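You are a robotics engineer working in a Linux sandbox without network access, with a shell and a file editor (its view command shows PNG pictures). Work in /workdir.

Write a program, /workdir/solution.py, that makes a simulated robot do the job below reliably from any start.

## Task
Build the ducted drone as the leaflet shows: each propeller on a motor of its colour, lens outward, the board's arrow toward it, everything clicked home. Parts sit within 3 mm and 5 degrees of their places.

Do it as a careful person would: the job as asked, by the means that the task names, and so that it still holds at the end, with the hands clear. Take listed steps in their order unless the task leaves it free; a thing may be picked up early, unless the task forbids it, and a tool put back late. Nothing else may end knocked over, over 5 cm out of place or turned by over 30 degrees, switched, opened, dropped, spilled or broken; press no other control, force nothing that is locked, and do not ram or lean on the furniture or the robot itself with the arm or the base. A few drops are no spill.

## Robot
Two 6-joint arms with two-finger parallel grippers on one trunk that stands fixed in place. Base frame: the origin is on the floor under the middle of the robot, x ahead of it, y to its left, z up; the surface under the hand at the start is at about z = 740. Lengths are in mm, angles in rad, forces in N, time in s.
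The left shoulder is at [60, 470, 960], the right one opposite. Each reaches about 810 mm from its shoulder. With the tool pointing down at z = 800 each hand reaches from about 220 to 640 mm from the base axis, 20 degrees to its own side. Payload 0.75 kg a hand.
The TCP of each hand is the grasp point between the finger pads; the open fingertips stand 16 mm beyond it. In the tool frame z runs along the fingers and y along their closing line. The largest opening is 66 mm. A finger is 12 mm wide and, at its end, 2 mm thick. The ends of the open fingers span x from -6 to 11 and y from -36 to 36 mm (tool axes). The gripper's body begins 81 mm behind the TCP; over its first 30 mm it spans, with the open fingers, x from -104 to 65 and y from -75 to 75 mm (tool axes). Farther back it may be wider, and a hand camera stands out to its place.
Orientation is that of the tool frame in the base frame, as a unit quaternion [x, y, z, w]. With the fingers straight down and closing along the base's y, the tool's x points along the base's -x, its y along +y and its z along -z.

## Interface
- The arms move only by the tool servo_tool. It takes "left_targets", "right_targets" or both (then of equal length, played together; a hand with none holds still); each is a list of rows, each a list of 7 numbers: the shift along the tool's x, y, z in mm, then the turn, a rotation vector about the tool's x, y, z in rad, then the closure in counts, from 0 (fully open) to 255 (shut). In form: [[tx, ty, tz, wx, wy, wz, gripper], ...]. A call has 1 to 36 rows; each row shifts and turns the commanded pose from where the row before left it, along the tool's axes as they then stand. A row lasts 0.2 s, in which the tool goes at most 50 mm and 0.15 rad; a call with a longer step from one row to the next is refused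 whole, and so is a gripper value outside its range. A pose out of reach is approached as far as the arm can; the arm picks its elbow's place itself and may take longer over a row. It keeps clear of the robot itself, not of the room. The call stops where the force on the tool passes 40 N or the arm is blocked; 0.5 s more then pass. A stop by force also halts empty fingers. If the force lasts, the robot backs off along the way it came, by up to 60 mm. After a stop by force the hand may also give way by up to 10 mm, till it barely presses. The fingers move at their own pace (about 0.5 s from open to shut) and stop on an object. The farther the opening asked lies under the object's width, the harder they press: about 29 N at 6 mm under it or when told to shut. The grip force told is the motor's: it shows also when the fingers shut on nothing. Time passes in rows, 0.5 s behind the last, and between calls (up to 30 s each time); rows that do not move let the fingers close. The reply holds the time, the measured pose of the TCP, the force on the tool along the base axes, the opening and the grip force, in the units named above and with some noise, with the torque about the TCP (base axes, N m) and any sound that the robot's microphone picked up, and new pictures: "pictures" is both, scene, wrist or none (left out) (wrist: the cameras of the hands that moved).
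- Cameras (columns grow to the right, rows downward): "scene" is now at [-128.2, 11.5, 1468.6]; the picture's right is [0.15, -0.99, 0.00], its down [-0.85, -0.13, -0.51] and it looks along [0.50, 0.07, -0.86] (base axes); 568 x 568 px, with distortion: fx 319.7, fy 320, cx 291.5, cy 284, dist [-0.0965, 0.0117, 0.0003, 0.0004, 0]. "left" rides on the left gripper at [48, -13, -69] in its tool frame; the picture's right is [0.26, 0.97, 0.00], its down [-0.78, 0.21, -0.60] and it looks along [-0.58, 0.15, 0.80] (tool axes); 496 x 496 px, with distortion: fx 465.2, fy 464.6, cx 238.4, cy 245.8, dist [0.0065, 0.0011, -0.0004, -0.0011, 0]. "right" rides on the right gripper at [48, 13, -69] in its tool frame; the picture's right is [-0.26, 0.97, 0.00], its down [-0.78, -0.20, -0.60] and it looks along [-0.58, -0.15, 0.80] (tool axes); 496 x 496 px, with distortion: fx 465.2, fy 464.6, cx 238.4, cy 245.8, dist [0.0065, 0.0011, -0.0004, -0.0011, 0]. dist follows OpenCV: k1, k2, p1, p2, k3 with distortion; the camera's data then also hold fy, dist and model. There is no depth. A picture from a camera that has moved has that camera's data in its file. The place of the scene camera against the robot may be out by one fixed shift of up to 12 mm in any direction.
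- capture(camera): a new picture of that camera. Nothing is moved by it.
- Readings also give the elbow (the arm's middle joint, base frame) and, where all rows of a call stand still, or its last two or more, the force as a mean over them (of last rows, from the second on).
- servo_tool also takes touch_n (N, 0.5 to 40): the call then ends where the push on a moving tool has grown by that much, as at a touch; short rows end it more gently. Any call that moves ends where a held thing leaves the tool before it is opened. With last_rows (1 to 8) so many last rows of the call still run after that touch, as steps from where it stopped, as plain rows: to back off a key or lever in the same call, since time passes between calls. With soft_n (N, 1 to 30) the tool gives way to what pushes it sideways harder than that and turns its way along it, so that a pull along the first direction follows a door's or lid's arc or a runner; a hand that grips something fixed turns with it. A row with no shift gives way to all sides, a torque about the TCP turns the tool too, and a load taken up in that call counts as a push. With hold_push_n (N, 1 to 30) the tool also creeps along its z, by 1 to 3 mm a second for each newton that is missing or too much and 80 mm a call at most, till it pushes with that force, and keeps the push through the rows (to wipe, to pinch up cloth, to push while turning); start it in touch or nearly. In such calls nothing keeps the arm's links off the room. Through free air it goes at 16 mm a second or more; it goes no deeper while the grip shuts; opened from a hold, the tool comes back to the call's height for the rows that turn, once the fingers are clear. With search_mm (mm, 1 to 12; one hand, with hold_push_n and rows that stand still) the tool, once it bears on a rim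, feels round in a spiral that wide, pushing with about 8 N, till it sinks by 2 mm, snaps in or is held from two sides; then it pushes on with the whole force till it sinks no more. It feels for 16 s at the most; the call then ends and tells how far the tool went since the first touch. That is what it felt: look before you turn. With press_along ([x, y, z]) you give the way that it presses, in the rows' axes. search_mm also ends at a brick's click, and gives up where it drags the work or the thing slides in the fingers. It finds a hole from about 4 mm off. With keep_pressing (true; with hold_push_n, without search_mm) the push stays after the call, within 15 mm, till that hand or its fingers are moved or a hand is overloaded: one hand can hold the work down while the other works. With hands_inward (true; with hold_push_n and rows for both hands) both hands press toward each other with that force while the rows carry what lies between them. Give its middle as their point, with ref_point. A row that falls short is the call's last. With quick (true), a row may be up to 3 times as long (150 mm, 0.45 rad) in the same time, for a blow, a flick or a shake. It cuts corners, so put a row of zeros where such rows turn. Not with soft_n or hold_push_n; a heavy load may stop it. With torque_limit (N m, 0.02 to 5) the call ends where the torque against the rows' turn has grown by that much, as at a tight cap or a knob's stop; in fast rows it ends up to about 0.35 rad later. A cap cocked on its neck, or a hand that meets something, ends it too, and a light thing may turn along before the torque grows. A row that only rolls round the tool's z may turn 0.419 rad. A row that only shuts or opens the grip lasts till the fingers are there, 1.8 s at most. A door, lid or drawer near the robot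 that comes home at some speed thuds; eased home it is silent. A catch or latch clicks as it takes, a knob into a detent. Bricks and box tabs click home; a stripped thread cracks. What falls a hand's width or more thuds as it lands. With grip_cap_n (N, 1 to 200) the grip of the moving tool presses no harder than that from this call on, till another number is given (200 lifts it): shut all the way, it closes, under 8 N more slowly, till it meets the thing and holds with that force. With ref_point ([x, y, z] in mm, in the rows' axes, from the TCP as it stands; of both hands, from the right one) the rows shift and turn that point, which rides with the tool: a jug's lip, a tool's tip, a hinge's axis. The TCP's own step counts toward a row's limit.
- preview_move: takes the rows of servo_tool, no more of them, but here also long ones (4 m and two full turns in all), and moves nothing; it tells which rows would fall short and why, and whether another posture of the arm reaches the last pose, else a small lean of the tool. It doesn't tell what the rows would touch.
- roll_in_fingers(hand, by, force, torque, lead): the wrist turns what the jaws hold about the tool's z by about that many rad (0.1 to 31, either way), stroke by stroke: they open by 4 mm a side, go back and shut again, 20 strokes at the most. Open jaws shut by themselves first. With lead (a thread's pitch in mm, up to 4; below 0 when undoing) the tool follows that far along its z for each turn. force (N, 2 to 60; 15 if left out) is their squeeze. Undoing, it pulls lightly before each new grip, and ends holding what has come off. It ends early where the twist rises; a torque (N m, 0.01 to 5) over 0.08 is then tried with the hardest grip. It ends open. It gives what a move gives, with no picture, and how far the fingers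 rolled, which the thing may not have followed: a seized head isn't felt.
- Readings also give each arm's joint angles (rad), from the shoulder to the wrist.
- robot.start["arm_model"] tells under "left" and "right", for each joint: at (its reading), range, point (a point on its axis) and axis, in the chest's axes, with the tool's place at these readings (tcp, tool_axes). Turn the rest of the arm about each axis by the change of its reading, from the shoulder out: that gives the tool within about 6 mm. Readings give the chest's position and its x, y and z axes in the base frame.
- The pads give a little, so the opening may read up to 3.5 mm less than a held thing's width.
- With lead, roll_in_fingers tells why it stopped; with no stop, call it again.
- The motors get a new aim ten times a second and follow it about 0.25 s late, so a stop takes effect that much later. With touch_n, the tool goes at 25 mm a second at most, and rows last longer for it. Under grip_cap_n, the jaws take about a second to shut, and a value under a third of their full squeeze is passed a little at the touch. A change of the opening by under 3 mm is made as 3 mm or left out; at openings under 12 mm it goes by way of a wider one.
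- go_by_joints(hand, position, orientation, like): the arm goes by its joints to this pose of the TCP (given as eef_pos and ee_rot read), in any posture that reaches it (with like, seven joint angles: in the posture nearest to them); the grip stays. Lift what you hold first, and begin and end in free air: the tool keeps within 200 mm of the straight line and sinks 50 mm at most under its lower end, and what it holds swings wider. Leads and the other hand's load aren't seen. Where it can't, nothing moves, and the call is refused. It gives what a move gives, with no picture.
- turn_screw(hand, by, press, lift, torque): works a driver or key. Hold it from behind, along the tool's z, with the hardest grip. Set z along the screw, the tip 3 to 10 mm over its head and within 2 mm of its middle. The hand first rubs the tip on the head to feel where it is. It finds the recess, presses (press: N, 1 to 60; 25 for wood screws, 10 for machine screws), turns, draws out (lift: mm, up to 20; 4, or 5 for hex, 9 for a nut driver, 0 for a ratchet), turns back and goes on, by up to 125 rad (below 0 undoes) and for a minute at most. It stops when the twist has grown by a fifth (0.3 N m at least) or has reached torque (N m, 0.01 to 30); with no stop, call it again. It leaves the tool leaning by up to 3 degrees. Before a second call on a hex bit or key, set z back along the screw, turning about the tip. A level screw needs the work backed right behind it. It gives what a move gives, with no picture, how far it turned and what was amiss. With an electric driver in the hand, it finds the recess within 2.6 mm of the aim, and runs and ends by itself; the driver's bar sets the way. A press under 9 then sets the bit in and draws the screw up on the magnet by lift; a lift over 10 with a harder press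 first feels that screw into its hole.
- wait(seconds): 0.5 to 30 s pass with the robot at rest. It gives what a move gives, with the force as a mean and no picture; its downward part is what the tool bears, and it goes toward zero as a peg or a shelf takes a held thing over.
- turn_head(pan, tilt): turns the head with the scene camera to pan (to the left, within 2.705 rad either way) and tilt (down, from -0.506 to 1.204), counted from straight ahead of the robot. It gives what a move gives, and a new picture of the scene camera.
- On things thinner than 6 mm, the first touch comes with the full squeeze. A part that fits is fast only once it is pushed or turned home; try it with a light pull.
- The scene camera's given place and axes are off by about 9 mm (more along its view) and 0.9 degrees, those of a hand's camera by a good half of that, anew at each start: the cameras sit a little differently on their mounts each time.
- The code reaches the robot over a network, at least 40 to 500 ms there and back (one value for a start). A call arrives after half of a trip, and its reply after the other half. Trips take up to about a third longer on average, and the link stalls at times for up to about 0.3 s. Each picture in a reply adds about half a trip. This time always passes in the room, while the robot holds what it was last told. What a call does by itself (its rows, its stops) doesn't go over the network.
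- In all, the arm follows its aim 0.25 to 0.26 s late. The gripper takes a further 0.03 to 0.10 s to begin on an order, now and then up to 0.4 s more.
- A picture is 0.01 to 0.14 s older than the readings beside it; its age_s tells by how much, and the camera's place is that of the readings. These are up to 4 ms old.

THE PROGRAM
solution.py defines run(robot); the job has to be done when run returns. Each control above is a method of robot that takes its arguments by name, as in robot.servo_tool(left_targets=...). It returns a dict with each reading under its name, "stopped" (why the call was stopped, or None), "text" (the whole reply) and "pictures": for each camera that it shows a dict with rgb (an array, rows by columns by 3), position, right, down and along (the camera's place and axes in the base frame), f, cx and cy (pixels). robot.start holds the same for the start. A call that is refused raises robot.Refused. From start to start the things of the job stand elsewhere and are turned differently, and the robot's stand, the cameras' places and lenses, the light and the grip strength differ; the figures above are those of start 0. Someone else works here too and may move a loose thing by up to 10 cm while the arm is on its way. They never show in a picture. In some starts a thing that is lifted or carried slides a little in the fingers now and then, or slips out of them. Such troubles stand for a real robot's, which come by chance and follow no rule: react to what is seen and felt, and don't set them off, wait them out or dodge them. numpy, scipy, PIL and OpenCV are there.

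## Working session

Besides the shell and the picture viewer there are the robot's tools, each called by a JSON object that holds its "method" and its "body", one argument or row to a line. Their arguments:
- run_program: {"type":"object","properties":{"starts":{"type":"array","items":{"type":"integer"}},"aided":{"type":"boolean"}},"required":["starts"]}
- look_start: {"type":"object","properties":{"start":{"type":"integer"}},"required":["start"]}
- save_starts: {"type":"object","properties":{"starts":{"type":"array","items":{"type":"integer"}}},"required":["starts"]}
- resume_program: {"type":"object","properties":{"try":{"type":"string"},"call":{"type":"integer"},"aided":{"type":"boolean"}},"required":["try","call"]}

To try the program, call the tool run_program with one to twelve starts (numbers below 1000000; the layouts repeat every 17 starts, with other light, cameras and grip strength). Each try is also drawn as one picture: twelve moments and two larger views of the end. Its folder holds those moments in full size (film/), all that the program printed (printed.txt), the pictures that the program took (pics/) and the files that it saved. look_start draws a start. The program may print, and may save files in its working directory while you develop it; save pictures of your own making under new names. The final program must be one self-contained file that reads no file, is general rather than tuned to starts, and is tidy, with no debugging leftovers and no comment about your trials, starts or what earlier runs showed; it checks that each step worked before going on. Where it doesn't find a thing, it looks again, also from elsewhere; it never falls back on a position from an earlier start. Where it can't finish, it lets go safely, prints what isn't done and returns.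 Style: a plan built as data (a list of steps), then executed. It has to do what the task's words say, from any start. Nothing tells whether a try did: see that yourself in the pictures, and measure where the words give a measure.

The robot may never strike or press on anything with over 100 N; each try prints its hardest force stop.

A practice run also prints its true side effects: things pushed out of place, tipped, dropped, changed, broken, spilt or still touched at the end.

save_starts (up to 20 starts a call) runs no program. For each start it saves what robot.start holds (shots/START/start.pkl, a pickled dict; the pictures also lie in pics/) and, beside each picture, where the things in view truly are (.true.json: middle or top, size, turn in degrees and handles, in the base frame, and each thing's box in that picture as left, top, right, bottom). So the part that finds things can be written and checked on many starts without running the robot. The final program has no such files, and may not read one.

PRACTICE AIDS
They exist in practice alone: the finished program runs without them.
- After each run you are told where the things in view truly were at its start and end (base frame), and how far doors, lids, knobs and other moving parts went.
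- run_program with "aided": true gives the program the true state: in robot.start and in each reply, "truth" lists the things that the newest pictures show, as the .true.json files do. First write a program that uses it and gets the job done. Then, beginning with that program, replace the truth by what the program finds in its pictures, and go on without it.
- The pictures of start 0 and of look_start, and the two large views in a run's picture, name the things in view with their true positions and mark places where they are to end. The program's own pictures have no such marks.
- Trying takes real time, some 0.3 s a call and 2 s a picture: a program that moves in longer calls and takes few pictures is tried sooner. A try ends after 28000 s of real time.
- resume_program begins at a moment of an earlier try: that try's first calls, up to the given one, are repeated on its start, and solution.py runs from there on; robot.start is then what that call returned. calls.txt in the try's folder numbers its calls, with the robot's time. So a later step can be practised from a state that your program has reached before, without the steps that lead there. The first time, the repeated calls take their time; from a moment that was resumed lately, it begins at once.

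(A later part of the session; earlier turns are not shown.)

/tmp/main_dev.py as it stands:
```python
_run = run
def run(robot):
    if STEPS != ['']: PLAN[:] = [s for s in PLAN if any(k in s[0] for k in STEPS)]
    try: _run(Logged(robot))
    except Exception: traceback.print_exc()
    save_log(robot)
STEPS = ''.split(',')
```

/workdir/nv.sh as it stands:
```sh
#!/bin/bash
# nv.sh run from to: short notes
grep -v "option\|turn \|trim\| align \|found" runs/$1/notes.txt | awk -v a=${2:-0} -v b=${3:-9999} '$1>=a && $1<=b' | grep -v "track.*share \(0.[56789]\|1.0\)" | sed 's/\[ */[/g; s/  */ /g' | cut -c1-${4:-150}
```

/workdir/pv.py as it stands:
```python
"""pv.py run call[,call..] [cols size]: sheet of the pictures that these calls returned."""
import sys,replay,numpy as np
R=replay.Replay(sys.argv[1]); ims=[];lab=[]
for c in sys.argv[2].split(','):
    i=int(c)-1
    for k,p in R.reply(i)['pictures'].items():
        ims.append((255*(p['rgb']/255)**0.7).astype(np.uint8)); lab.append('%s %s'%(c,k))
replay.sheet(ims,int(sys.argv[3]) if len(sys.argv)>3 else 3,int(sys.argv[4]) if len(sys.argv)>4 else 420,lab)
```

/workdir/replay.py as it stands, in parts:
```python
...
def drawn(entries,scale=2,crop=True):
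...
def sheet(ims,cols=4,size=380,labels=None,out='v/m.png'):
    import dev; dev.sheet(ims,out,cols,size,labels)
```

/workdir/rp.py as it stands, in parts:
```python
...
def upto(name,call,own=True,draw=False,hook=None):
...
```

```bash
cd /workdir; for s in 2 8 13; do echo == $s; grep "chassis" runs/014_start$s/notes.txt | awk '$1<=24' | sed 's/\[ */[/g; s/  */ /g' | cut -c1-150 | head -24; done; grep -h "turn chassis" runs/01[1-4]*/notes.txt | sed 's/  */ /g' | tr '\n' ';'
```

```text
== 2
 3 option head chassis share 0.82 hits 50 odd 0.7 blur 7/3 [0.1 2.94 4.28 -0.21 1.11 1.21] (444.4 43.2 738.4) yaw 8.1 tilt 0.2
 3 option head chassis share 0.90 hits 50 odd 1.7 blur 7/3 [0.18 -4.71 -6.43 -0.02 -0.23 1.97] (444.4 43.2 738.5) yaw 8.0 tilt 0.2
 3 option head chassis share 0.84 hits 51 odd 14.8 blur 7/3 [-0.37 -11.95 -17.33 20.22 12.79 -4.25] (448.2 43.5 736.0) yaw 7.7 tilt 0.6
 3 option head chassis share 0.87 hits 50 odd 11.8 blur 7/3 [-0.23 10.37 15.14 -11.81 18.06 -8.37] (446.3 43.5 736.2) yaw 8.3 tilt 0.5
 3 option head chassis share 0.21 hits 12 odd 0.4 blur 7/3 [-0.08 -0.72 -0.91 -8.56 0.9 -0.43] (449.9 12.6 739.8) yaw 54.5 tilt 0.1
 3 turn chassis [27. 26.]
 3 found head chassis share 0.89 hits 51 odd 0.1 blur 7/3 [0.19 -0.11 -0.1 -0.13 -0.06 3.13] (445.2 43.3 737.5) yaw 8.1 tilt 0.2
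 5 track right chassis share 0.95 hits 151 odd 2.3 blur 14/3 [0.36 -1.19 1.79 -3.68 6.59 2.88] (445.6 44.9 740.5) yaw 5.8 tilt 0.4
 8 track right chassis share 0.79 hits 281 odd 4.4 blur 4/1 [0.1 0.56 -0.4 1.56 0.74 -1.05] (439.7 50.8 741.2) yaw 8.7 tilt 0.4
 10 track right chassis share 0.90 hits 26 odd 0.4 blur 4/1 [0.04 -0.16 0.12 0.6 -0.14 -0.15] (442.8 50.6 740.1) yaw 7.8 tilt 0.1
 10 STEP slide the chassis within easy reach time 40
 12 track left chassis share 0.66 hits 560 odd 4.9 blur 51/63 [0.4 -0.51 -3.76 -8.53 -11.59 -10.4 ] (425.2 52.8 741.5) yaw 10.6 tilt 2.7
 12 track left chassis share 0.66 hits 559 odd 4.5 blur 52/77 [0.4 -0.52 -3.76 -8.52 -11.59 -10.41] (425.2 52.8 741.5) yaw 10.6 tilt 2.7
 12 track left chassis share 0.66 hits 562 odd 2.7 blur 65/99 [0.4 -0.52 -3.76 -8.52 -11.59 -10.4 ] (425.2 52.8 741.5) yaw 10.6 tilt 2.7
 13 track left chassis share 0.65 hits 625 odd 0.2 blur 4/1 [-0.13 -0.13 -0.06 0.17 0.16 -0.25] (435.5 56.3 740.4) yaw 8.7 tilt 0.2
 13 track left chassis share 0.65 hits 625 odd 0.1 blur 14/27 [-0.13 -0.13 -0.06 0.17 0.16 -0.25] (435.5 56.3 740.4) yaw 8.7 tilt 0.2
 13 track left chassis share 0.65 hits 626 odd 0.1 blur 50/121 [-0.13 -0.13 -0.06 0.17 0.16 -0.25] (435.5 56.3 740.4) yaw 8.7 tilt 0.2
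 14 track left chassis share 0.66 hits 388 odd 0.8 blur 4/1 [-0.08 -0.09 -0.03 -0.47 0.18 0.11] (435.2 55.8 740.2) yaw 8.7 tilt 0.1
 14 track left chassis share 0.66 hits 389 odd 0.1 blur 22/45 [-0.08 -0.09 -0.03 -0.47 0.18 0.11] (435.2 55.8 740.2) yaw 8.7 tilt 0.1
 14 track left chassis share 0.65 hits 385 odd 0.1 blur 78/121 [-0.08 -0.1 -0.03 -0.48 0.18 0.11] (435.2 55.8 740.2) yaw 8.7 tilt 0.1
 15 grip chassis gap 17.30 off [0.04 0.23 0.04 2. 0.05 1.09]
 19 track left chassis share 0.70 hits 469 odd 0.5 blur 28/77 [-0.09 -0.09 -0.23 -0.43 2.1 0.68] (332.2 30.6 740.7) yaw 8.3 tilt 0.2
 19 track left chassis share 0.70 hits 470 odd 0.3 blur 31/77 [-0.09 -0.09 -0.23 -0.43 2.1 0.68] (332.2 30.6 740.7) yaw 8.3 tilt 0.2
 19 track left chassis share 0.70 hits 465 odd 0.2 blur 58/121 [-0.09 -0.09 -0.23 -0.43 2.1 0.68] (332.2 30.6 740.7) yaw 8.3 tilt 0.2
== 8
 3 option head chassis share 0.79 hits 31 odd 0.1 blur 6/3 [-0.2 -0.44 -1.03 -0.05 -0.8 3.8 ] (505.4 16.1 737.4) yaw 73.1 tilt 0.3
 3 option head chassis share 0.76 hits 33 odd 4.7 blur 6/3 [-0.24 7.4 10.39 -8.95 -2.39 5.23] (505.2 15.5 737.2) yaw 73.6 tilt 0.3
 3 option head chassis share 0.82 hits 27 odd 6.5 blur 6/3 [-0.26 -8.01 -12.43 13.06 0.99 2.7 ] (505.5 15.3 737.2) yaw 72.4 tilt 0.9
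 3 option head chassis share 0.23 hits 11 odd 0.1 blur 6/3 [0.04 -0.32 -0.76 4.62 -0.36 0.1 ] (560.8 51.6 740.1) yaw 173.6 tilt 0.2
 3 option head chassis share 0.91 hits 32 odd 0.5 blur 6/3 [-0.13 -2.28 -3.33 -1.04 0.82 3.21] (505.4 16.5 736.9) yaw -106.7 tilt 0.2
 3 option head chassis share 1.00 hits 27 odd 2.5 blur 6/3 [-0.26 5.37 7.45 6.73 -3.34 6.57] (505.6 16.9 736.7) yaw -106.1 tilt 0.3
 3 option head chassis share 0.93 hits 33 odd 9.4 blur 6/3 [-0.37 -9.52 -14.07 8.43 15.97 -3.11] (509.0 16.3 733.1) yaw -107.6 tilt 0.7
 3 option head chassis share 0.13 hits 5 odd 0.1 blur 6/3 [-0.15 0.79 1.2 -3.04 1.75 -0.13] (523.5 -49.1 739.1) yaw 164.7 tilt 0.2
 3 turn chassis [14. 14.]
 3 found head chassis share 0.95 hits 29 odd 0.1 blur 6/3 [-0.25 -0.07 -0.18 0.16 -0.38 3.91] (505.3 16.3 737.1) yaw -106.5 tilt 0.3
 5 track right chassis share 0.97 hits 138 odd 1.7 blur 11/3 [0.2 0.17 -1. 3.67 -0.39 -0.26] (515.7 10.9 739.9) yaw -105.3 tilt 0.4
 7 track right chassis share 0.94 hits 59 odd 0.3 blur 5/1 [-0.02 -0.06 0.1 0.35 -0.23 -0.87] (519.0 11.1 740.7) yaw -106.7 tilt 0.0
 9 track right chassis share 0.91 hits 429 odd 5.5 blur 5/1 [-0.07 -0.4 -0.14 1.99 0.49 -2.08] (518.1 13.8 742.0) yaw -106.7 tilt 0.4
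 14 track right chassis share 1.00 hits 15 odd 0.0 blur 4/1 [0.02 -0.01 -0.01 0.01 -0.14 0.31] (518.6 13.6 739.8) yaw -106.2 tilt 0.0
 16 track right chassis share 1.00 hits 21 odd 0.5 blur 4/1 [0.12 0.13 0.07 -0.49 0.59 -0.45] (519.5 10.8 740.8) yaw -106.5 tilt 0.2
 16 STEP slide the chassis within easy reach time 85
 18 track left chassis share 0.42 hits 352 odd 5.2 blur 56/63 [0.81 -2.51 8.04 0.93 -9.71 3.66] (517.1 14.9 730.7) yaw -114.0 tilt 3.9
 18 track left chassis share 0.41 hits 340 odd 4.6 blur 57/77 [0.88 -2.56 8.02 0.96 -9.71 3.46] (517.0 15.0 730.8) yaw -114.0 tilt 3.8
 18 track left chassis share 0.42 hits 348 odd 3.8 blur 69/121 [1.04 -2.6 8. 1.04 -9.65 3.05] (516.8 15.3 731.2) yaw -114.1 tilt 3.8
 18 SETBACK the chassis is not where it was 
 22 option left chassis share 0.64 hits 584 odd 15.6 blur 60/77 [1.63 5.65 2.82 0.04 -1.77 11.57] (515.8 11.7 730.5) yaw 67.9 tilt 6.3
 22 option left chassis share 0.64 hits 589 odd 14.7 blur 60/77 [2.17 1.45 7.08 -5.7 -3.42 10.3 ] (515.8 11.7 730.5) yaw 67.9 tilt 6.3
 22 option left chassis share 0.64 hits 588 odd 20.1 blur 60/77 [1.09 9.84 -1.44 4.6 2.34 15.28] (515.8 11.7 730.5) yaw 67.9 tilt 6.3
 22 option left chassis share 0.30 hits 276 odd 15.5 blur 61/77 [0.28 10.61 -5.76 -2.37 5.89 15.66] (515.5 15.6 732.9) yaw 65.5 tilt 3.7
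== 13
 3 option head chassis share 0.95 hits 29 odd 0.2 blur 6/3 [0.05 -1.12 -1.52 1.11 -2.7 2.24] (534.0 48.9 739.8) yaw -73.1 tilt 0.1
 3 option head chassis share 0.95 hits 30 odd 4.3 blur 6/3 [0.06 6.87 10.16 -9.76 -1.94 1.2 ] (533.7 48.7 740.2) yaw -72.3 tilt 0.4
 3 option head chassis share 0.88 hits 34 odd 7.6 blur 6/3 [-0.4 -9.02 -13.49 13.11 2.74 3.01] (537.8 49.1 735.9) yaw -73.8 tilt 0.7
 3 option head chassis share 0.15 hits 5 odd 0.2 blur 6/3 [0.26 -0.06 -0.39 -0.66 -5.84 1.62] (522.5 -53.8 742.1) yaw 60.3 tilt 0.3
 3 option head chassis share 0.16 hits 6 odd 3.8 blur 6/3 [-0.38 -3.29 -4.02 -26.6 8.85 -1.77] (551.7 76.7 736.3) yaw -99.8 tilt 0.5
 3 turn chassis [17. 12.]
 3 found head chassis share 0.95 hits 30 odd 0.0 blur 6/3 [0.18 -0.38 -0.72 0.11 0.03 1.29] (534.9 48.9 738.9) yaw -73.0 tilt 0.2
 5 track right chassis share 0.89 hits 197 odd 7.3 blur 14/3 [-0.1 2.1 0.39 1.06 5.91 -2.31] (533.3 50.1 744.6) yaw -72.5 tilt 2.1
 7 track right chassis share 0.96 hits 24 odd 1.1 blur 4/1 [-0.05 0.16 0.06 0.65 -1.09 2.13] (536.8 48.3 737.6) yaw -73.3 tilt 0.2
 8 track right chassis share 0.92 hits 72 odd 3.8 blur 4/1 [-0.27 0.24 0.39 1.59 -1.8 -0.54] (534.0 45.7 739.7) yaw -73.5 tilt 0.5
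 10 track right chassis share 0.95 hits 21 odd 0.5 blur 4/1 [0.12 0.05 -0.06 -0.45 0.57 -0.81] (539.1 44.9 741.1) yaw -73.5 tilt 0.1
 10 STEP slide the chassis within easy reach time 38
 12 track left chassis share 0.91 hits 802 odd 2.7 blur 58/63 [1.27 -0.14 4.44 -0.9 -4.13 -3.59] (533.8 47.8 740.6) yaw -77.2 tilt 2.8
 13 track left chassis share 0.93 hits 786 odd 1.4 blur 3/1 [0.12 0.02 0.13 -0.72 -0.29 -0.04] (539.0 44.0 740.0) yaw -73.8 tilt 0.2
 14 track left chassis share 0.88 hits 487 odd 1.5 blur 4/1 [0.08 -0.09 0.04 -0.62 -0.17 -0.03] (539.2 43.9 740.1) yaw -73.8 tilt 0.1
 16 track left chassis share 0.88 hits 464 odd 1.3 blur 0/0 [-0. -0.04 -0.04 0.02 0.37 -0.04] (539.7 44.3 740.4) yaw -73.6 tilt 0.1
 17 grip chassis gap 17.20 off [0.14 0. 0.03 1.28 -0.71 0.39]
 21 track left chassis share 0.90 hits 571 odd 1.6 blur 30/77 [-0. -0.16 -0.47 -0.46 2.16 0.03] (351.5 18.0 741.3) yaw -87.8 tilt 0.4
 3 turn chassis [29. 18.]; 3 turn chassis [17. 13.]; 3 turn chassis [14. 12.]; 90 turn chassis [21. 12.]; 3 turn chassis [21. 16.]; 3 turn chassis [17. 12.]; 3 turn chassis [18. 12.]; 3 turn chassis [24. 18.]; 3 turn chassis [12. 14.]; 17 turn chassis [389. -51.]; 3 turn chassis [14. 15.]; 40 turn chassis [186. -44.]; 3 turn chassis [18. 16.]; 3 turn chassis [17. 12.]; 3 turn chassis [15. 14.]; 3 turn chassis [27. 26.]; 33 turn chassis [33. 42.]; 3 turn chassis [17. 20.]; 3 turn chassis [24. 17.]; 3 turn chassis [23. 16.];210 turn chassis [202. 80.]; 3 turn chassis [14. 14.]; 24 turn chassis [15. 12.];
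```

```bash
cd /workdir; python - <<'E'
import rp,replay,numpy as np
ims=[]
for name,calls in ('014_start2',(3,)),('014_start8',(18,)):
    S,b=rp.upto(name,max(calls),draw=True)
    es=[e for e in S.DRAW if 'chassis' in e[1] and e[0] in calls]
    print([(e[0],e[2],round(e[5],2)) for e in es])
    ims+=replay.drawn([es[0],es[-1]])
replay.sheet(ims,2,600)
E
```

```text
[(3, '  option', 0.82), (3, '  option', 0.9), (3, '  option', 0.84), (3, '  option', 0.87), (3, '  option', 0.21), (3, 'found', 0.89)]
18 Setback on the way to slide the chassis within easy reach: the chassis is not where it was
[(18, 'track', 0.42), (18, 'track', 0.41), (18, 'track', 0.42)]
```

View /workdir/v/m.png

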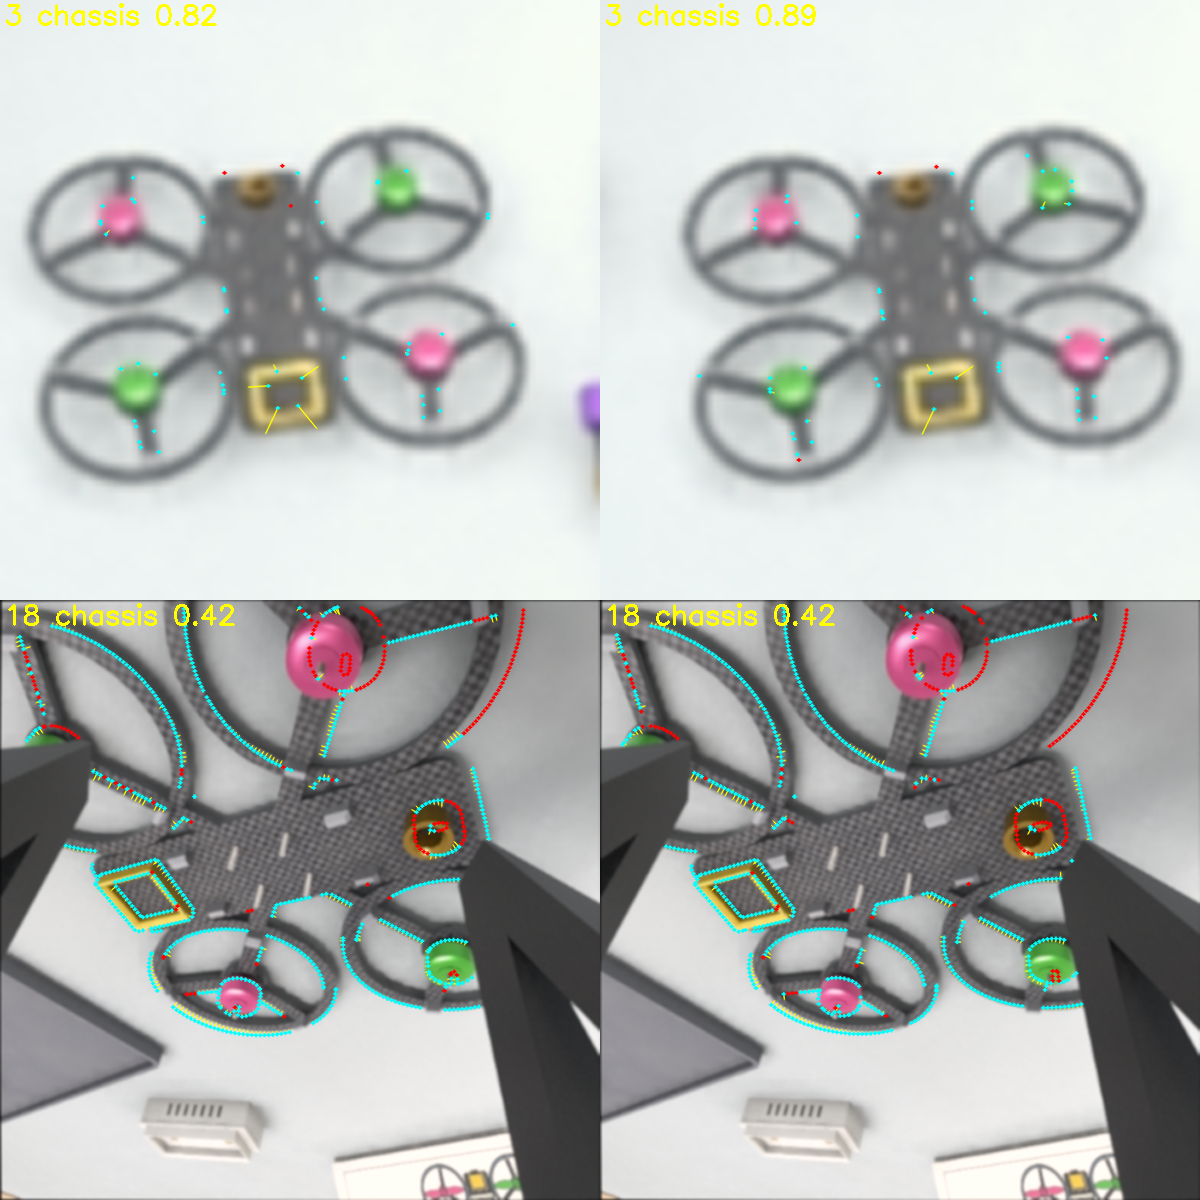

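```bash
cd /workdir; ./nv.sh 014_start4 210 245; echo; ./nv.sh 014_start5 245 272; echo; ./nv.sh 014_start6 186 256; grep -A16 "SVD" runs/014_start6/notes.txt | grep -A1 File | grep -v "^--" | cut -c1-120| tail -8
```

```text
214 grip duct 1 gap 2.20 off [0.78 0.52 -0.07 0.63 -1.61 0.14]
217 went to 48.00 [-0.78 1.15 -0.38 -2.79 1.14 42.27] [1.2 -3.5 2.6]
218 went to 28.00 [-0.76 0.66 -0.07 -0.58 -1.67 26.11] [-7.2 11. 1.3]
221 went to 17.00 [-0.51 0.74 0.48 -0.45 0.7 16.54] [-2.8 5.1 1.3]
222 track left duct 1 share 0.39 hits 40 odd 0.8 blur 0/0 [-0.01 0.18 0.04 -0.14 0.04 0.04] (433.1 -53.9 746.8) yaw 23.7 tilt 0.2
222 track left duct 1 share 0.47 hits 47 odd 1.0 blur 9/5 [-1.47 -0.03 -0.65 -0.41 0.57 0.61] (434.2 -54.2 746.9) yaw 24.0 tilt 1.8
222 went to 0.00 [-13.82 -18.86 1.13 14.38 -7.36 3.36] [-1.4 3.2 2.7]
222 SETBACK the left arm cannot reach 
231 SETBACK the hand cannot take the duct 1 to its seat as it holds it 
235 taking duct 1 7.05 left
241 grip duct 1 gap 1.40 off [0.22 0.77 0.24 0.45 0.17 -0.65]
244 went to 48.00 [-0.11 -0.02 0.25 0.37 2.24 43.05] [2. -3.4 1.6]
245 went to 28.00 [-0.44 0.26 0.01 -0.36 -1.21 24.99] [-0.9 1.4 2. ]

245 went to 28.00 [-0.11 -0.23 -0.19 0.73 -1.44 25.84] [0.4 -1.9 1.6]
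248 went to 17.00 [0.47 0.84 1.24 -1.12 0.41 17.14] [-1.2 1.9 2.5]
249 went to 0.00 [0.08 0.06 -0.18 0.3 0.04 0.23] [4. -3.5 11.3]
250 pressed 7 [460.29 63.85 759.19] [-4.3 3.9 11.6] 2.80
257 pressed 11 [421.39 43.85 759.75] [8.6 -10.5 17.5] 65.10
258 pressed 17 [420.77 44.77 759.32] [5.1 -6.2 19.6] 64.80
259 pressed 23 [420.33 45.81 758.88] [6. -6.2 22.9] 64.20
260 pressed 29 [420.06 46.41 758.37] [13.6 -12.7 33.8] 64.20
263 checked [-0.3 -0.49 -0. -0.05 -0.08 0.92]
263 SETBACK the duct 2 did not click 
271 pressed 11 [422.5 42.81 759.28] [4.8 -5.7 17. ] 65.10
272 pressed 17 [421.94 43.63 758.5 ] [-2.1 1.5 19.2] 64.50

190 grip duct 1 gap 2.20 off [0.1 -0.22 0.62 -1.11 0.36 0.61]
193 went to 48.00 [0.86 -2.71 -0.77 -2.23 -0.23 45.1 ] [1. -2.8 2.4]
194 went to 28.00 [-0.35 0.02 -0.42 -1.76 -2.71 25.26] [-6.6 9.4 1.4]
196 SETBACK SVD did not converge Traceback (most recent call last):
201 went to 48.00 [0.33 0.81 0.24 -0.49 1.59 41.37] [0. -0.4 2.6]
202 went to 28.00 [-0.98 -2.81 -1.25 2.06 -0.19 19.55] [2.8 -3.2 1.4]
205 went to 17.00 [-0.31 -0.42 -0.64 0.44 1.2 16.05] [-6.8 9.2 -0.2]
206 track left chassis share 0.40 hits 244 odd 58.1 blur 6/1 [0.56 1.87 1.89 -1.43 4.06 -4.07] (343.2 4.6 745.9) yaw -90.3 tilt 2.7
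206 SETBACK the chassis is not where it was 
210 workplace (340.0 0.0 740.0) yaw -88.9 tilt 0.0 right cost 8 from 9 free 17
211 went to 48.00 [1.76 -0.67 -0.12 -1.9 1. 47.94] [0.8 -1.3 2.3]
212 went to 28.00 [1.26 -1.77 -0.51 -0.07 -0.81 25.21] [6.3 -11.5 -1. ]
231 went to 17.00 [2.29 -4.84 -0.27 2.03 0.98 17.62] [1.2 -1.7 2. ]
232 went to 0.00 [-2.35 2.36 0.87 -1.84 -1.57 -0.83] [3.8 -4.5 1.7]
233 pressed 7 [368.64 -34.07 775.35] [-2.7 2. 6.5] 2.20
241 pressed 11 [411.7 -46.87 758.23] [-5.8 -7.7 14.8] 64.40
242 pressed 17 [411.87 -46.83 757.98] [3.4 3.6 21.6] 64.40
243 pressed 23 [411.91 -46.81 757.7 ] [7.2 6.9 26.5] 64.40
244 pressed 29 [412. -47.11 757.25] [8.9 9.3 34.9] 64.10
248 checked again [-0.82 -0.19 -0. -2. -6.47 -0.64]
248 SETBACK the duct 1 is not in its seat 
252 taking duct 1 0.12 right
    self.insert(arm, thing, seat._replace(pose=inv(chassis.pose) @ target))
  File "solution.py", line 1690, in insert
    self.align(arm, poised, lambda: thing.pose[:3, 3], spread(1.2, (0.65, 0.65, 1.2)), [thing, chassis])
  File "solution.py", line 1550, in align
    note('  align', twist(goal() @ inv(arm.tip), point()) * DEG)  # dev
  File "solution.py", line 86, in twist
    return np.r_[rotvec(T[:3, :3]), apply(T, about) - about]
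  File "solution.py", line 28, in rotvec
```

```bash
cd /workdir; awk '$1>=190 && $1<=213' runs/014_start6/notes.txt | grep -v "option\|found\|turn" | sed 's/\[ */[/g; s/  */ /g' | cut -c1-175 | head -50; python pv.py 014_start6 193,194,196,205,206,232 3 400
```

```text
190 grip duct 1 gap 2.20 off [0.1 -0.22 0.62 -1.11 0.36 0.61]
192 track left duct 1 share 0.87 hits 95 odd 2.9 blur 6/3 [0.07 -0.21 -0.85 -0.14 1.61 0.34] (497.9 383.9 787.2) yaw -1.1 tilt 0.9
193 track left duct 1 share 0.66 hits 69 odd 5.2 blur 0/0 [-1.12 -0.35 -0.27 0.09 -0. -0.29] (403.2 -43.1 792.1) yaw 0.2 tilt 1.1
193 track left duct 1 share 0.78 hits 80 odd 1.1 blur 10/3 [-2.76 -0.28 0.07 0.05 0.2 -0.64] (403.4 -43.0 792.5) yaw 0.0 tilt 2.8
193 track left chassis share 0.90 hits 472 odd 0.9 blur 10/3 [-0.02 0.43 -0.41 -0.24 -0.35 -0.44] (340.8 3.3 740.6) yaw -89.1 tilt 0.1
193 went to 48.00 [0.86 -2.71 -0.77 -2.23 -0.23 45.1 ] [1. -2.8 2.4]
194 track left duct 1 share 0.75 hits 79 odd 0.4 blur 0/0 [0.05 0.06 0.15 0.03 0.1 0.11] (404.1 -45.2 772.6) yaw 0.1 tilt 0.3
194 track left chassis share 0.86 hits 413 odd 0.2 blur 3/1 [0.07 0.07 -0.05 0.17 0.02 0.05] (341.3 3.9 740.5) yaw -89.4 tilt 0.2
194 went to 28.00 [-0.35 0.02 -0.42 -1.76 -2.71 25.26] [-6.6 9.4 1.4]
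195 trim [-0.06 -0.31 0.42 2.69 1.35 0.25] way [1 1 -1 -1 -1 1] ask [0. 0. 0. 11.9 0. -13.3] got [-0.1 1.1 8.1 12. -7.3 -11.2]
196 track left duct 1 share 0.61 hits 62 odd 0.3 blur 0/0 [0.17 0.01 0.02 -0. 0.09 0.02] (405.9 -43.1 769.4) yaw 0.5 tilt 0.2
196 track left duct 1 share 0.68 hits 69 odd 0.2 blur 9/3 [0.92 0.25 -0.44 0. 0.1 0.1 ] (405.8 -43.2 769.3) yaw 1.0 tilt 0.6
196 track left duct 1 share 0.83 hits 72 odd 6.0 blur 36/21 [-13.08 -1.75 -5.11 -0.29 3.47 7.6 ] (416.3 -41.8 766.5) yaw 3.7 tilt 14.2
196 track left chassis share 0.82 hits 399 odd 0.4 blur 0/0 [-0.01 0.03 -0.07 -0.09 -0.22 -0.02] (341.1 3.7 740.4) yaw -89.4 tilt 0.1
196 SETBACK SVD did not converge Traceback (most recent call last):
201 track left duct 1 share 0.61 hits 49 odd 1.6 blur 0/0 [0.35 -0.21 0.4 0.29 -0.98 2.61] (404.7 -42.3 791.1) yaw 45.3 tilt 0.4
201 track left duct 1 share 0.82 hits 65 odd 2.5 blur 8/3 [0.93 0.21 0.01 0.32 -2.07 4.35] (404.4 -42.3 789.1) yaw 45.8 tilt 1.0
201 track left chassis share 0.66 hits 492 odd 0.4 blur 7/1 [0.17 -0.18 -0.16 -0.43 -0.32 -0.44] (341.4 3.1 740.7) yaw -89.4 tilt 0.2
201 track left chassis share 0.65 hits 487 odd 0.3 blur 15/15 [0.17 -0.18 -0.17 -0.43 -0.32 -0.44] (341.4 3.1 740.8) yaw -89.4 tilt 0.2
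201 track left chassis share 0.66 hits 490 odd 0.2 blur 52/77 [0.17 -0.18 -0.16 -0.43 -0.32 -0.44] (341.4 3.1 740.8) yaw -89.4 tilt 0.2
201 went to 48.00 [0.33 0.81 0.24 -0.49 1.59 41.37] [0. -0.4 2.6]
202 track left duct 1 share 0.65 hits 51 odd 1.0 blur 0/0 [-0.73 -0.45 -0.01 -0. -0.23 0.58] (406.3 -42.9 770.5) yaw 45.2 tilt 0.8
202 track left duct 1 share 0.72 hits 56 odd 0.3 blur 7/3 [-1.13 -0.64 -0.19 -0.06 -0.08 0.4 ] (406.5 -42.9 770.8) yaw 45.3 tilt 1.3
202 track left duct 1 share 0.87 hits 68 odd 0.8 blur 29/17 [-2.98 -1.44 0.38 0.09 -0.8 4.54] (407.3 -41.3 766.8) yaw 44.3 tilt 2.9
202 track left chassis share 0.62 hits 442 odd 0.2 blur 0/0 [0.01 -0.1 -0. 0.06 -0.17 0.08] (341.2 3.8 740.4) yaw -89.5 tilt 0.0
202 track left chassis share 0.63 hits 451 odd 0.0 blur 15/15 [0.04 -0.07 0.01 0.06 -0.16 0.02] (341.2 3.7 740.5) yaw -89.5 tilt 0.1
202 track left chassis share 0.63 hits 450 odd 0.0 blur 59/77 [0.05 -0.09 0. 0.07 -0.15 0.03] (341.2 3.8 740.5) yaw -89.5 tilt 0.1
202 went to 28.00 [-0.98 -2.81 -1.25 2.06 -0.19 19.55] [2.8 -3.2 1.4]
203 trim [-1.44 2.58 1.25 -1.28 -1.73 2.03] way [-1 1 1 1 -1 1] ask [15.7 0. 0. -51. 0. 4.4] got [14.3 1.8 -9. -49.3 8.3 5. ]
204 track left duct 1 share 0.79 hits 59 odd 0.2 blur 0/0 [0.18 -0.26 0.46 0.07 -0.33 0.78] (405.8 -43.7 769.0) yaw 44.9 tilt 0.5
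204 track left chassis share 0.77 hits 472 odd 0.4 blur 0/0 [-0.05 -0.01 -0.09 -0.18 -0.13 -0.18] (341.4 3.6 740.6) yaw -89.4 tilt 0.1
204 align [0.45 0.17 0.71 0.34 0.51 0.09]
205 track left duct 1 share 0.77 hits 69 odd 0.2 blur 0/0 [-0.41 -0. -0.16 -0.03 -0.18 0.68] (405.4 -41.4 763.4) yaw 44.9 tilt 0.5
205 track left chassis share 0.77 hits 466 odd 0.0 blur 6/1 [0. -0.04 -0.01 -0.13 0.05 0.07] (341.5 3.8 740.5) yaw -89.4 tilt 0.1
205 went to 17.00 [-0.31 -0.42 -0.64 0.44 1.2 16.05] [-6.8 9.2 -0.2]
206 track left duct 1 share 0.58 hits 51 odd 7.5 blur 0/0 [-0.68 -0.71 -0.58 0.32 0.18 -0.54] (406.0 -45.8 754.6) yaw 45.6 tilt 1.5
206 track left duct 1 share 0.85 hits 73 odd 1.9 blur 8/1 [-2.43 -1.08 -1.22 0.18 0.11 -1.46] (406.2 -46.0 755.4) yaw 45.9 tilt 2.9
206 track left chassis share 0.40 hits 244 odd 58.1 blur 6/1 [0.56 1.87 1.89 -1.43 4.06 -4.07] (343.2 4.6 745.9) yaw -90.3 tilt 2.7
206 track left chassis share 0.74 hits 370 odd 82.6 blur 19/15 [1.36 3.45 2.33 -1.52 4.41 -5.55] (342.7 4.3 747.4) yaw -89.9 tilt 4.5
206 track left chassis share 0.82 hits 401 odd 73.0 blur 68/77 [1.72 3.73 2.39 -1.51 4.37 -5.74] (342.6 4.1 747.6) yaw -89.8 tilt 4.9
206 SETBACK the chassis is not where it was 
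210 workplace (340.0 0.0 740.0) yaw -88.9 tilt 0.0 right cost 8 from 9 free 17
211 track left duct 1 share 0.57 hits 42 odd 3.2 blur 0/0 [0.08 0.5 0.11 0.04 -0.39 -0.36] (406.3 -44.8 797.0) yaw 76.2 tilt 0.6
211 track left duct 1 share 0.79 hits 61 odd 3.0 blur 7/3 [-1.1 1.47 0.77 -0. -1.49 1.04] (406.0 -45.0 795.2) yaw 75.9 tilt 2.0
211 track left chassis share 0.76 hits 534 odd 0.2 blur 6/1 [-0.04 -0.01 0.03 0.09 -0.34 -0.52] (342.5 2.4 740.4) yaw -89.0 tilt 0.0
211 went to 48.00 [1.76 -0.67 -0.12 -1.9 1. 47.94] [0.8 -1.3 2.3]
212 track left duct 1 share 0.67 hits 58 odd 1.0 blur 0/0 [-0.52 0.66 0.09 -0.04 0.22 -0.22] (408.7 -44.3 773.8) yaw 75.8 tilt 0.3
212 track left duct 1 share 0.90 hits 78 odd 1.9 blur 6/3 [-2.56 1.11 0.4 0.08 -0.03 1.16] (408.4 -43.6 772.4) yaw 75.5 tilt 2.3
212 track left chassis share 0.85 hits 542 odd 0.6 blur 4/1 [-0.19 -0.2 -0.08 -0.15 -0.14 -0.28] (342.9 2.5 740.3) yaw -89.0 tilt 0.3
212 went to 28.00 [1.26 -1.77 -0.51 -0.07 -0.81 25.21] [6.3 -11.5 -1. ]
```

View /workdir/v/m.png

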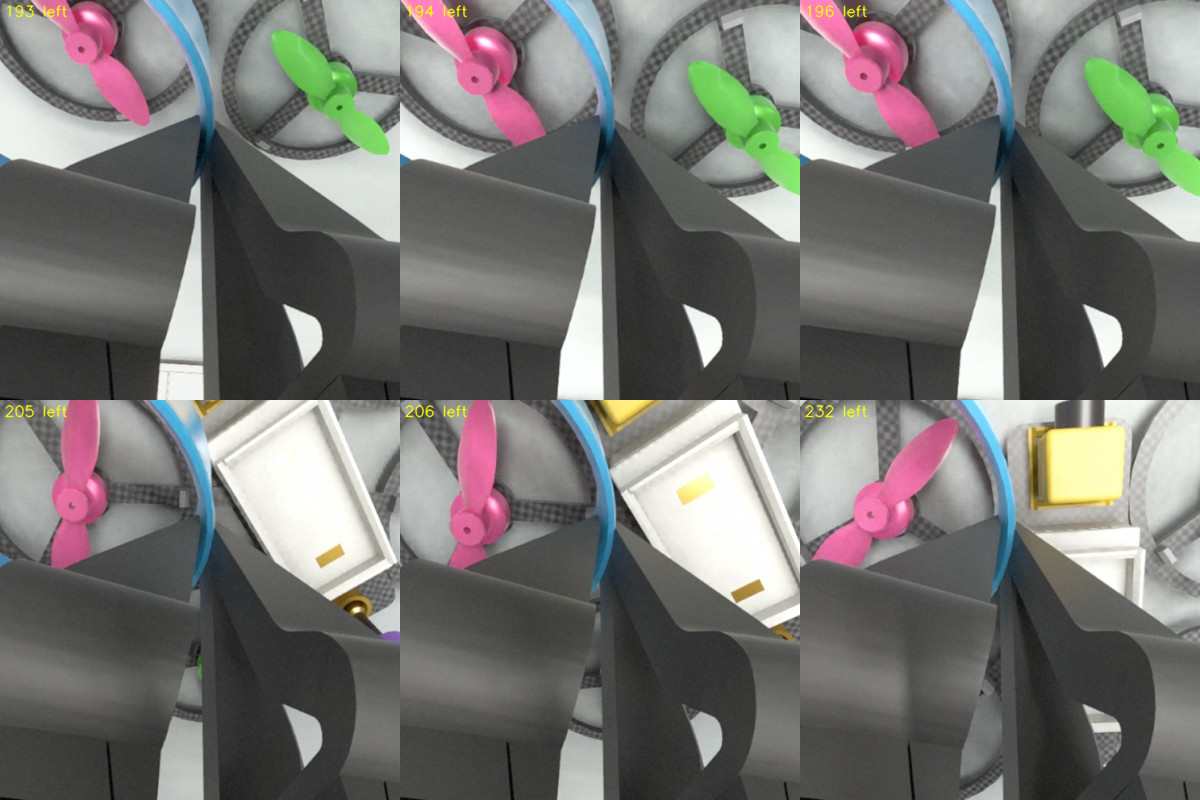

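```bash
cd /workdir; for s in 16 8 13 2 4 5 6; do echo "== $s"; awk '/STEP fit duct 1/{f=1} /STEP fit the battery/{f=0} f' runs/014_start$s/notes.txt | grep "went to 0\|checked\|SETB\|snap" | sed 's/\[ */[/g; s/  */ /g; s/went to 0.00/W/; s/TEXT heard://' | cut -c1-60 | tr '\n' '|'; echo; done; python pv.py 014_start16 $(awk '/STEP fit duct 1/{f=1} /STEP fit the battery/{f=0} f' runs/014_start16/notes.txt | grep "went to 17" | awk '{print $1}' | head -4 | tr '\n' ',' | sed 's/,$//') 4 300; cp v/m.png v/m1.png;  python pv.py 014_start13 $(awk '/STEP fit duct 1/{f=1} /STEP fit the battery/{f=0} f' runs/014_start13/notes.txt | grep "went to 17" | awk '{print $1}' | head -4 | tr '\n' ',' | sed 's/,$//') 4 300; python -c "
import cv2,numpy as np; cv2.imwrite('v/m.png',np.vstack([cv2.imread('v/m1.png'),cv2.imread('v/m.png')]))"
```

```text
== 16
210 W [-0.02 -0.04 -0.16 0.17 0.06 1.29] [-2.1 4.3 6.1]|220  snap|223 checked [0.62 0.27 -0. 0. 0.03 0.07]|236 W [-0.05 -0.07 -0.26 0.42 -0.48 0.95] [0.7 -0.6 8.8]|247  snap|250 checked [-1.25 -0.4 -0. -1.55 -0.27 -1.24]|266 W [-1.57 0.24 -0.45 0.28 -0.29 0.94] [2.1 -1.3 8.2]|276  snap|279 checked [0.62 -0.39 0. -0.06 -0.03 -0.14]|292 W [0.2 -0.18 0.43 0.44 -0.14 1.69] [0.7 0.8 7.4]|302  snap|305 checked [-0.54 -0.42 -0. 0.11 -0.07 -0.01]|
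== 8
241 W [-0.42 0.17 0.26 0.12 -1.63 2.62] [-4.4 11.1 4.5]|242 W [-0.2 0.57 0.65 1. 0.02 0.43] [-1.2 4.4 3.6]|252  snap|255 checked [-0.25 -0.86 -0. 0.09 -0.03 -0.06]|268 W [-0.18 0.5 0.11 -0.08 -0.45 1.78] [-0.7 2.4 6.7]|279  snap|282 checked [0.34 -0.58 0. 0.09 0.01 0.02]|297 W [-2.15 0.14 -0.24 0.2 -0.29 0.98] [4. -3.4 13.1]|308  snap|311 checked [0.68 -0.67 0. 0.03 -0.01 -0.06]|324 W [0.01 0.25 0.15 -0.3 -0.36 1.11] [-1.6 4.7 7.8]|335  snap|338 checked [0.12 -0.8 0. 0.13 -0.07 -0.19]|
== 13
234 W [-0.51 1.32 -0.16 -0.37 -2.71 6.25] [-4.9 7.3 8.7]|235 W [-1.6 4.02 -0.48 0.63 -1.89 4.24] [5.5 -5. 13.1]|236 W [-0.65 2.1 -0.12 -0.53 -0.75 2.99] [2.5 -1.7 5.5]|240 W [-0.33 0.06 -0.29 -0.79 -0.78 1.35] [1.7 -4.5 7.7]|250  snap|253 checked [-0.5 -0.26 -0. 0.13 -0.12 -0.18]|270 W [-0.38 -0.12 -0.36 0.83 -0.71 0.03] [-2.7 4.5 2.5]|281  snap|284 checked [0.36 -0.65 0. 0.17 -0. -0.35]|303 W [-1.01 2.45 0.12 -1.26 -0.35 1.99] [1.3 0.1 7.6]|314  snap|317 checked [-0.45 -0.18 -0. 0.68 0.75 -0.66]|331 W [-0.54 0.15 -0.26 0.85 -0.9 1.71] [-2.2 2.5 4.6]|342  snap|345 checked [0.41 -0.72 0. -0.06 -0.12 -0.1 ]|
== 2
197 W [-0.21 0.04 0.12 0.32 0.28 0.18] [-0.3 -0.5 4. ]|207  snap|210 checked [0.34 0.25 -0. -0.01 0.04 0.1 ]|229 W [-0.08 0.15 -0.33 0.01 -0.37 1.95] [-0.6 0.6 8.1]|239  snap|242 checked [-0.03 -0.35 -0. 0.17 0.08 0.11]|259 W [-0.01 -0.03 -0.02 -0.74 -0.04 0.38] [-1.3 1.8 7.6]|274  snap|277 checked [-0.59 -0.32 -0. -0.02 0.02 -0.1 ]|293 W [0.31 0.41 -0.75 -0.08 -0.46 1.16] [-1.4 2.9 8.7]|306  snap|309 checked [-0.42 0.12 0. 0.05 -0.02 0.22]|
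== 4
222 W [-13.82 -18.86 1.13 14.38 -7.36 3.36] [-1.4 3.2 2.7]|222 SETBACK the left arm cannot reach |231 SETBACK the hand cannot take the duct 1 to its seat as i|247 W [0.12 0.08 0.3 1.08 -1.15 -1.2 ] [-7.6 9.5 3.4]|257  snap|260 checked [0.01 -0.76 0. 0.01 0.03 -0.14]|277 W [-0.04 -0.09 0.34 -0.18 -0.33 -0.1 ] [-2.8 6.2 10.8]|287  snap|290 checked [0.33 -0.58 0. 0.07 0.18 -0.11]|308 W [0.23 -0.27 -0.32 -0.28 -0.4 5.21] [-8.1 8.2 9.4]|309 W [-0.05 -0.33 -1. -0.38 0.53 4.42] [0.5 0. 10.4]|321  snap|324 checked [0.09 -0.7 0. -0.03 -0.03 0.05]|338 W [-0.12 0.09 -0.12 -0.4 -0.55 1.71] [-3.7 6.4 5.3]|349  snap|352 checked [0.35 -0.72 0. 0.12 0.01 -0.13]|
== 5
221 W [-0.03 0.02 -0.06 0.24 -1.11 14.66] [0.7 -1.2 2.3]|222 W [0. 0.12 -0.48 -0.63 -0.33 0.92] [2. -2. 3.3]|232  snap|235 checked [0.33 -0.49 0. 0.07 -0.01 -0.12]|249 W [0.08 0.06 -0.18 0.3 0.04 0.23] [4. -3.5 11.3]|263 checked [-0.3 -0.49 -0. -0.05 -0.08 0.92]|263 SETBACK the duct 2 did not click |273  snap|276 checked [-0.33 -0.48 -0. 0.07 0.05 0.27]|294 W [0.01 0.19 -0.94 -0.81 -0.88 1.63] [-1.3 2.8 5.6]|305  snap|308 checked [-0.11 -0.61 -0. 0.04 0.03 0.1 ]|324 W [-0.26 0.37 0.06 -0.71 -0.25 2.38] [-1.2 1. 5. ]|334  snap|337 checked [0.34 -0.51 0. -0.01 -0. 0.08]|
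== 6
196 SETBACK SVD did not converge Traceback (most recent call|206 SETBACK the chassis is not where it was |232 W [-2.35 2.36 0.87 -1.84 -1.57 -0.83] [3.8 -4.5 1.7]|248 checked again [-0.82 -0.19 -0. -2. -6.47 -0.64]|248 SETBACK the duct 1 is not in its seat |266 W [-0.09 0.21 0.01 -0.35 -0.02 12.95] [-1.7 -2.3 2. ]|267 W [0.19 -0.56 -1.01 -0.4 0.29 2.07] [-1.8 -3. 4.6]|276  snap|279 checked [-0.49 -0.44 -0. 0. 0.02 -0.01]|292 W [-0.18 0.25 0.18 -0.09 -0.53 1.2 ] [-2.8 6.9 5.3]|304  snap|307 checked [0.08 -0.41 0. 0.01 -0.01 0.08]|322 W [0.02 0.31 -0.35 -0.73 -0.03 1.19] [-1.1 1.6 5.9]|332  snap|335 checked [-0.24 -0.44 -0. 0.04 0.06 0.3 ]|350 W [-0.02 0.28 0.09 0.05 -0.46 1.01] [-0.7 0.3 8.9]|364  snap|367 checked [0.57 -0.7 0. -0.09 -0.12 0.11]|
```

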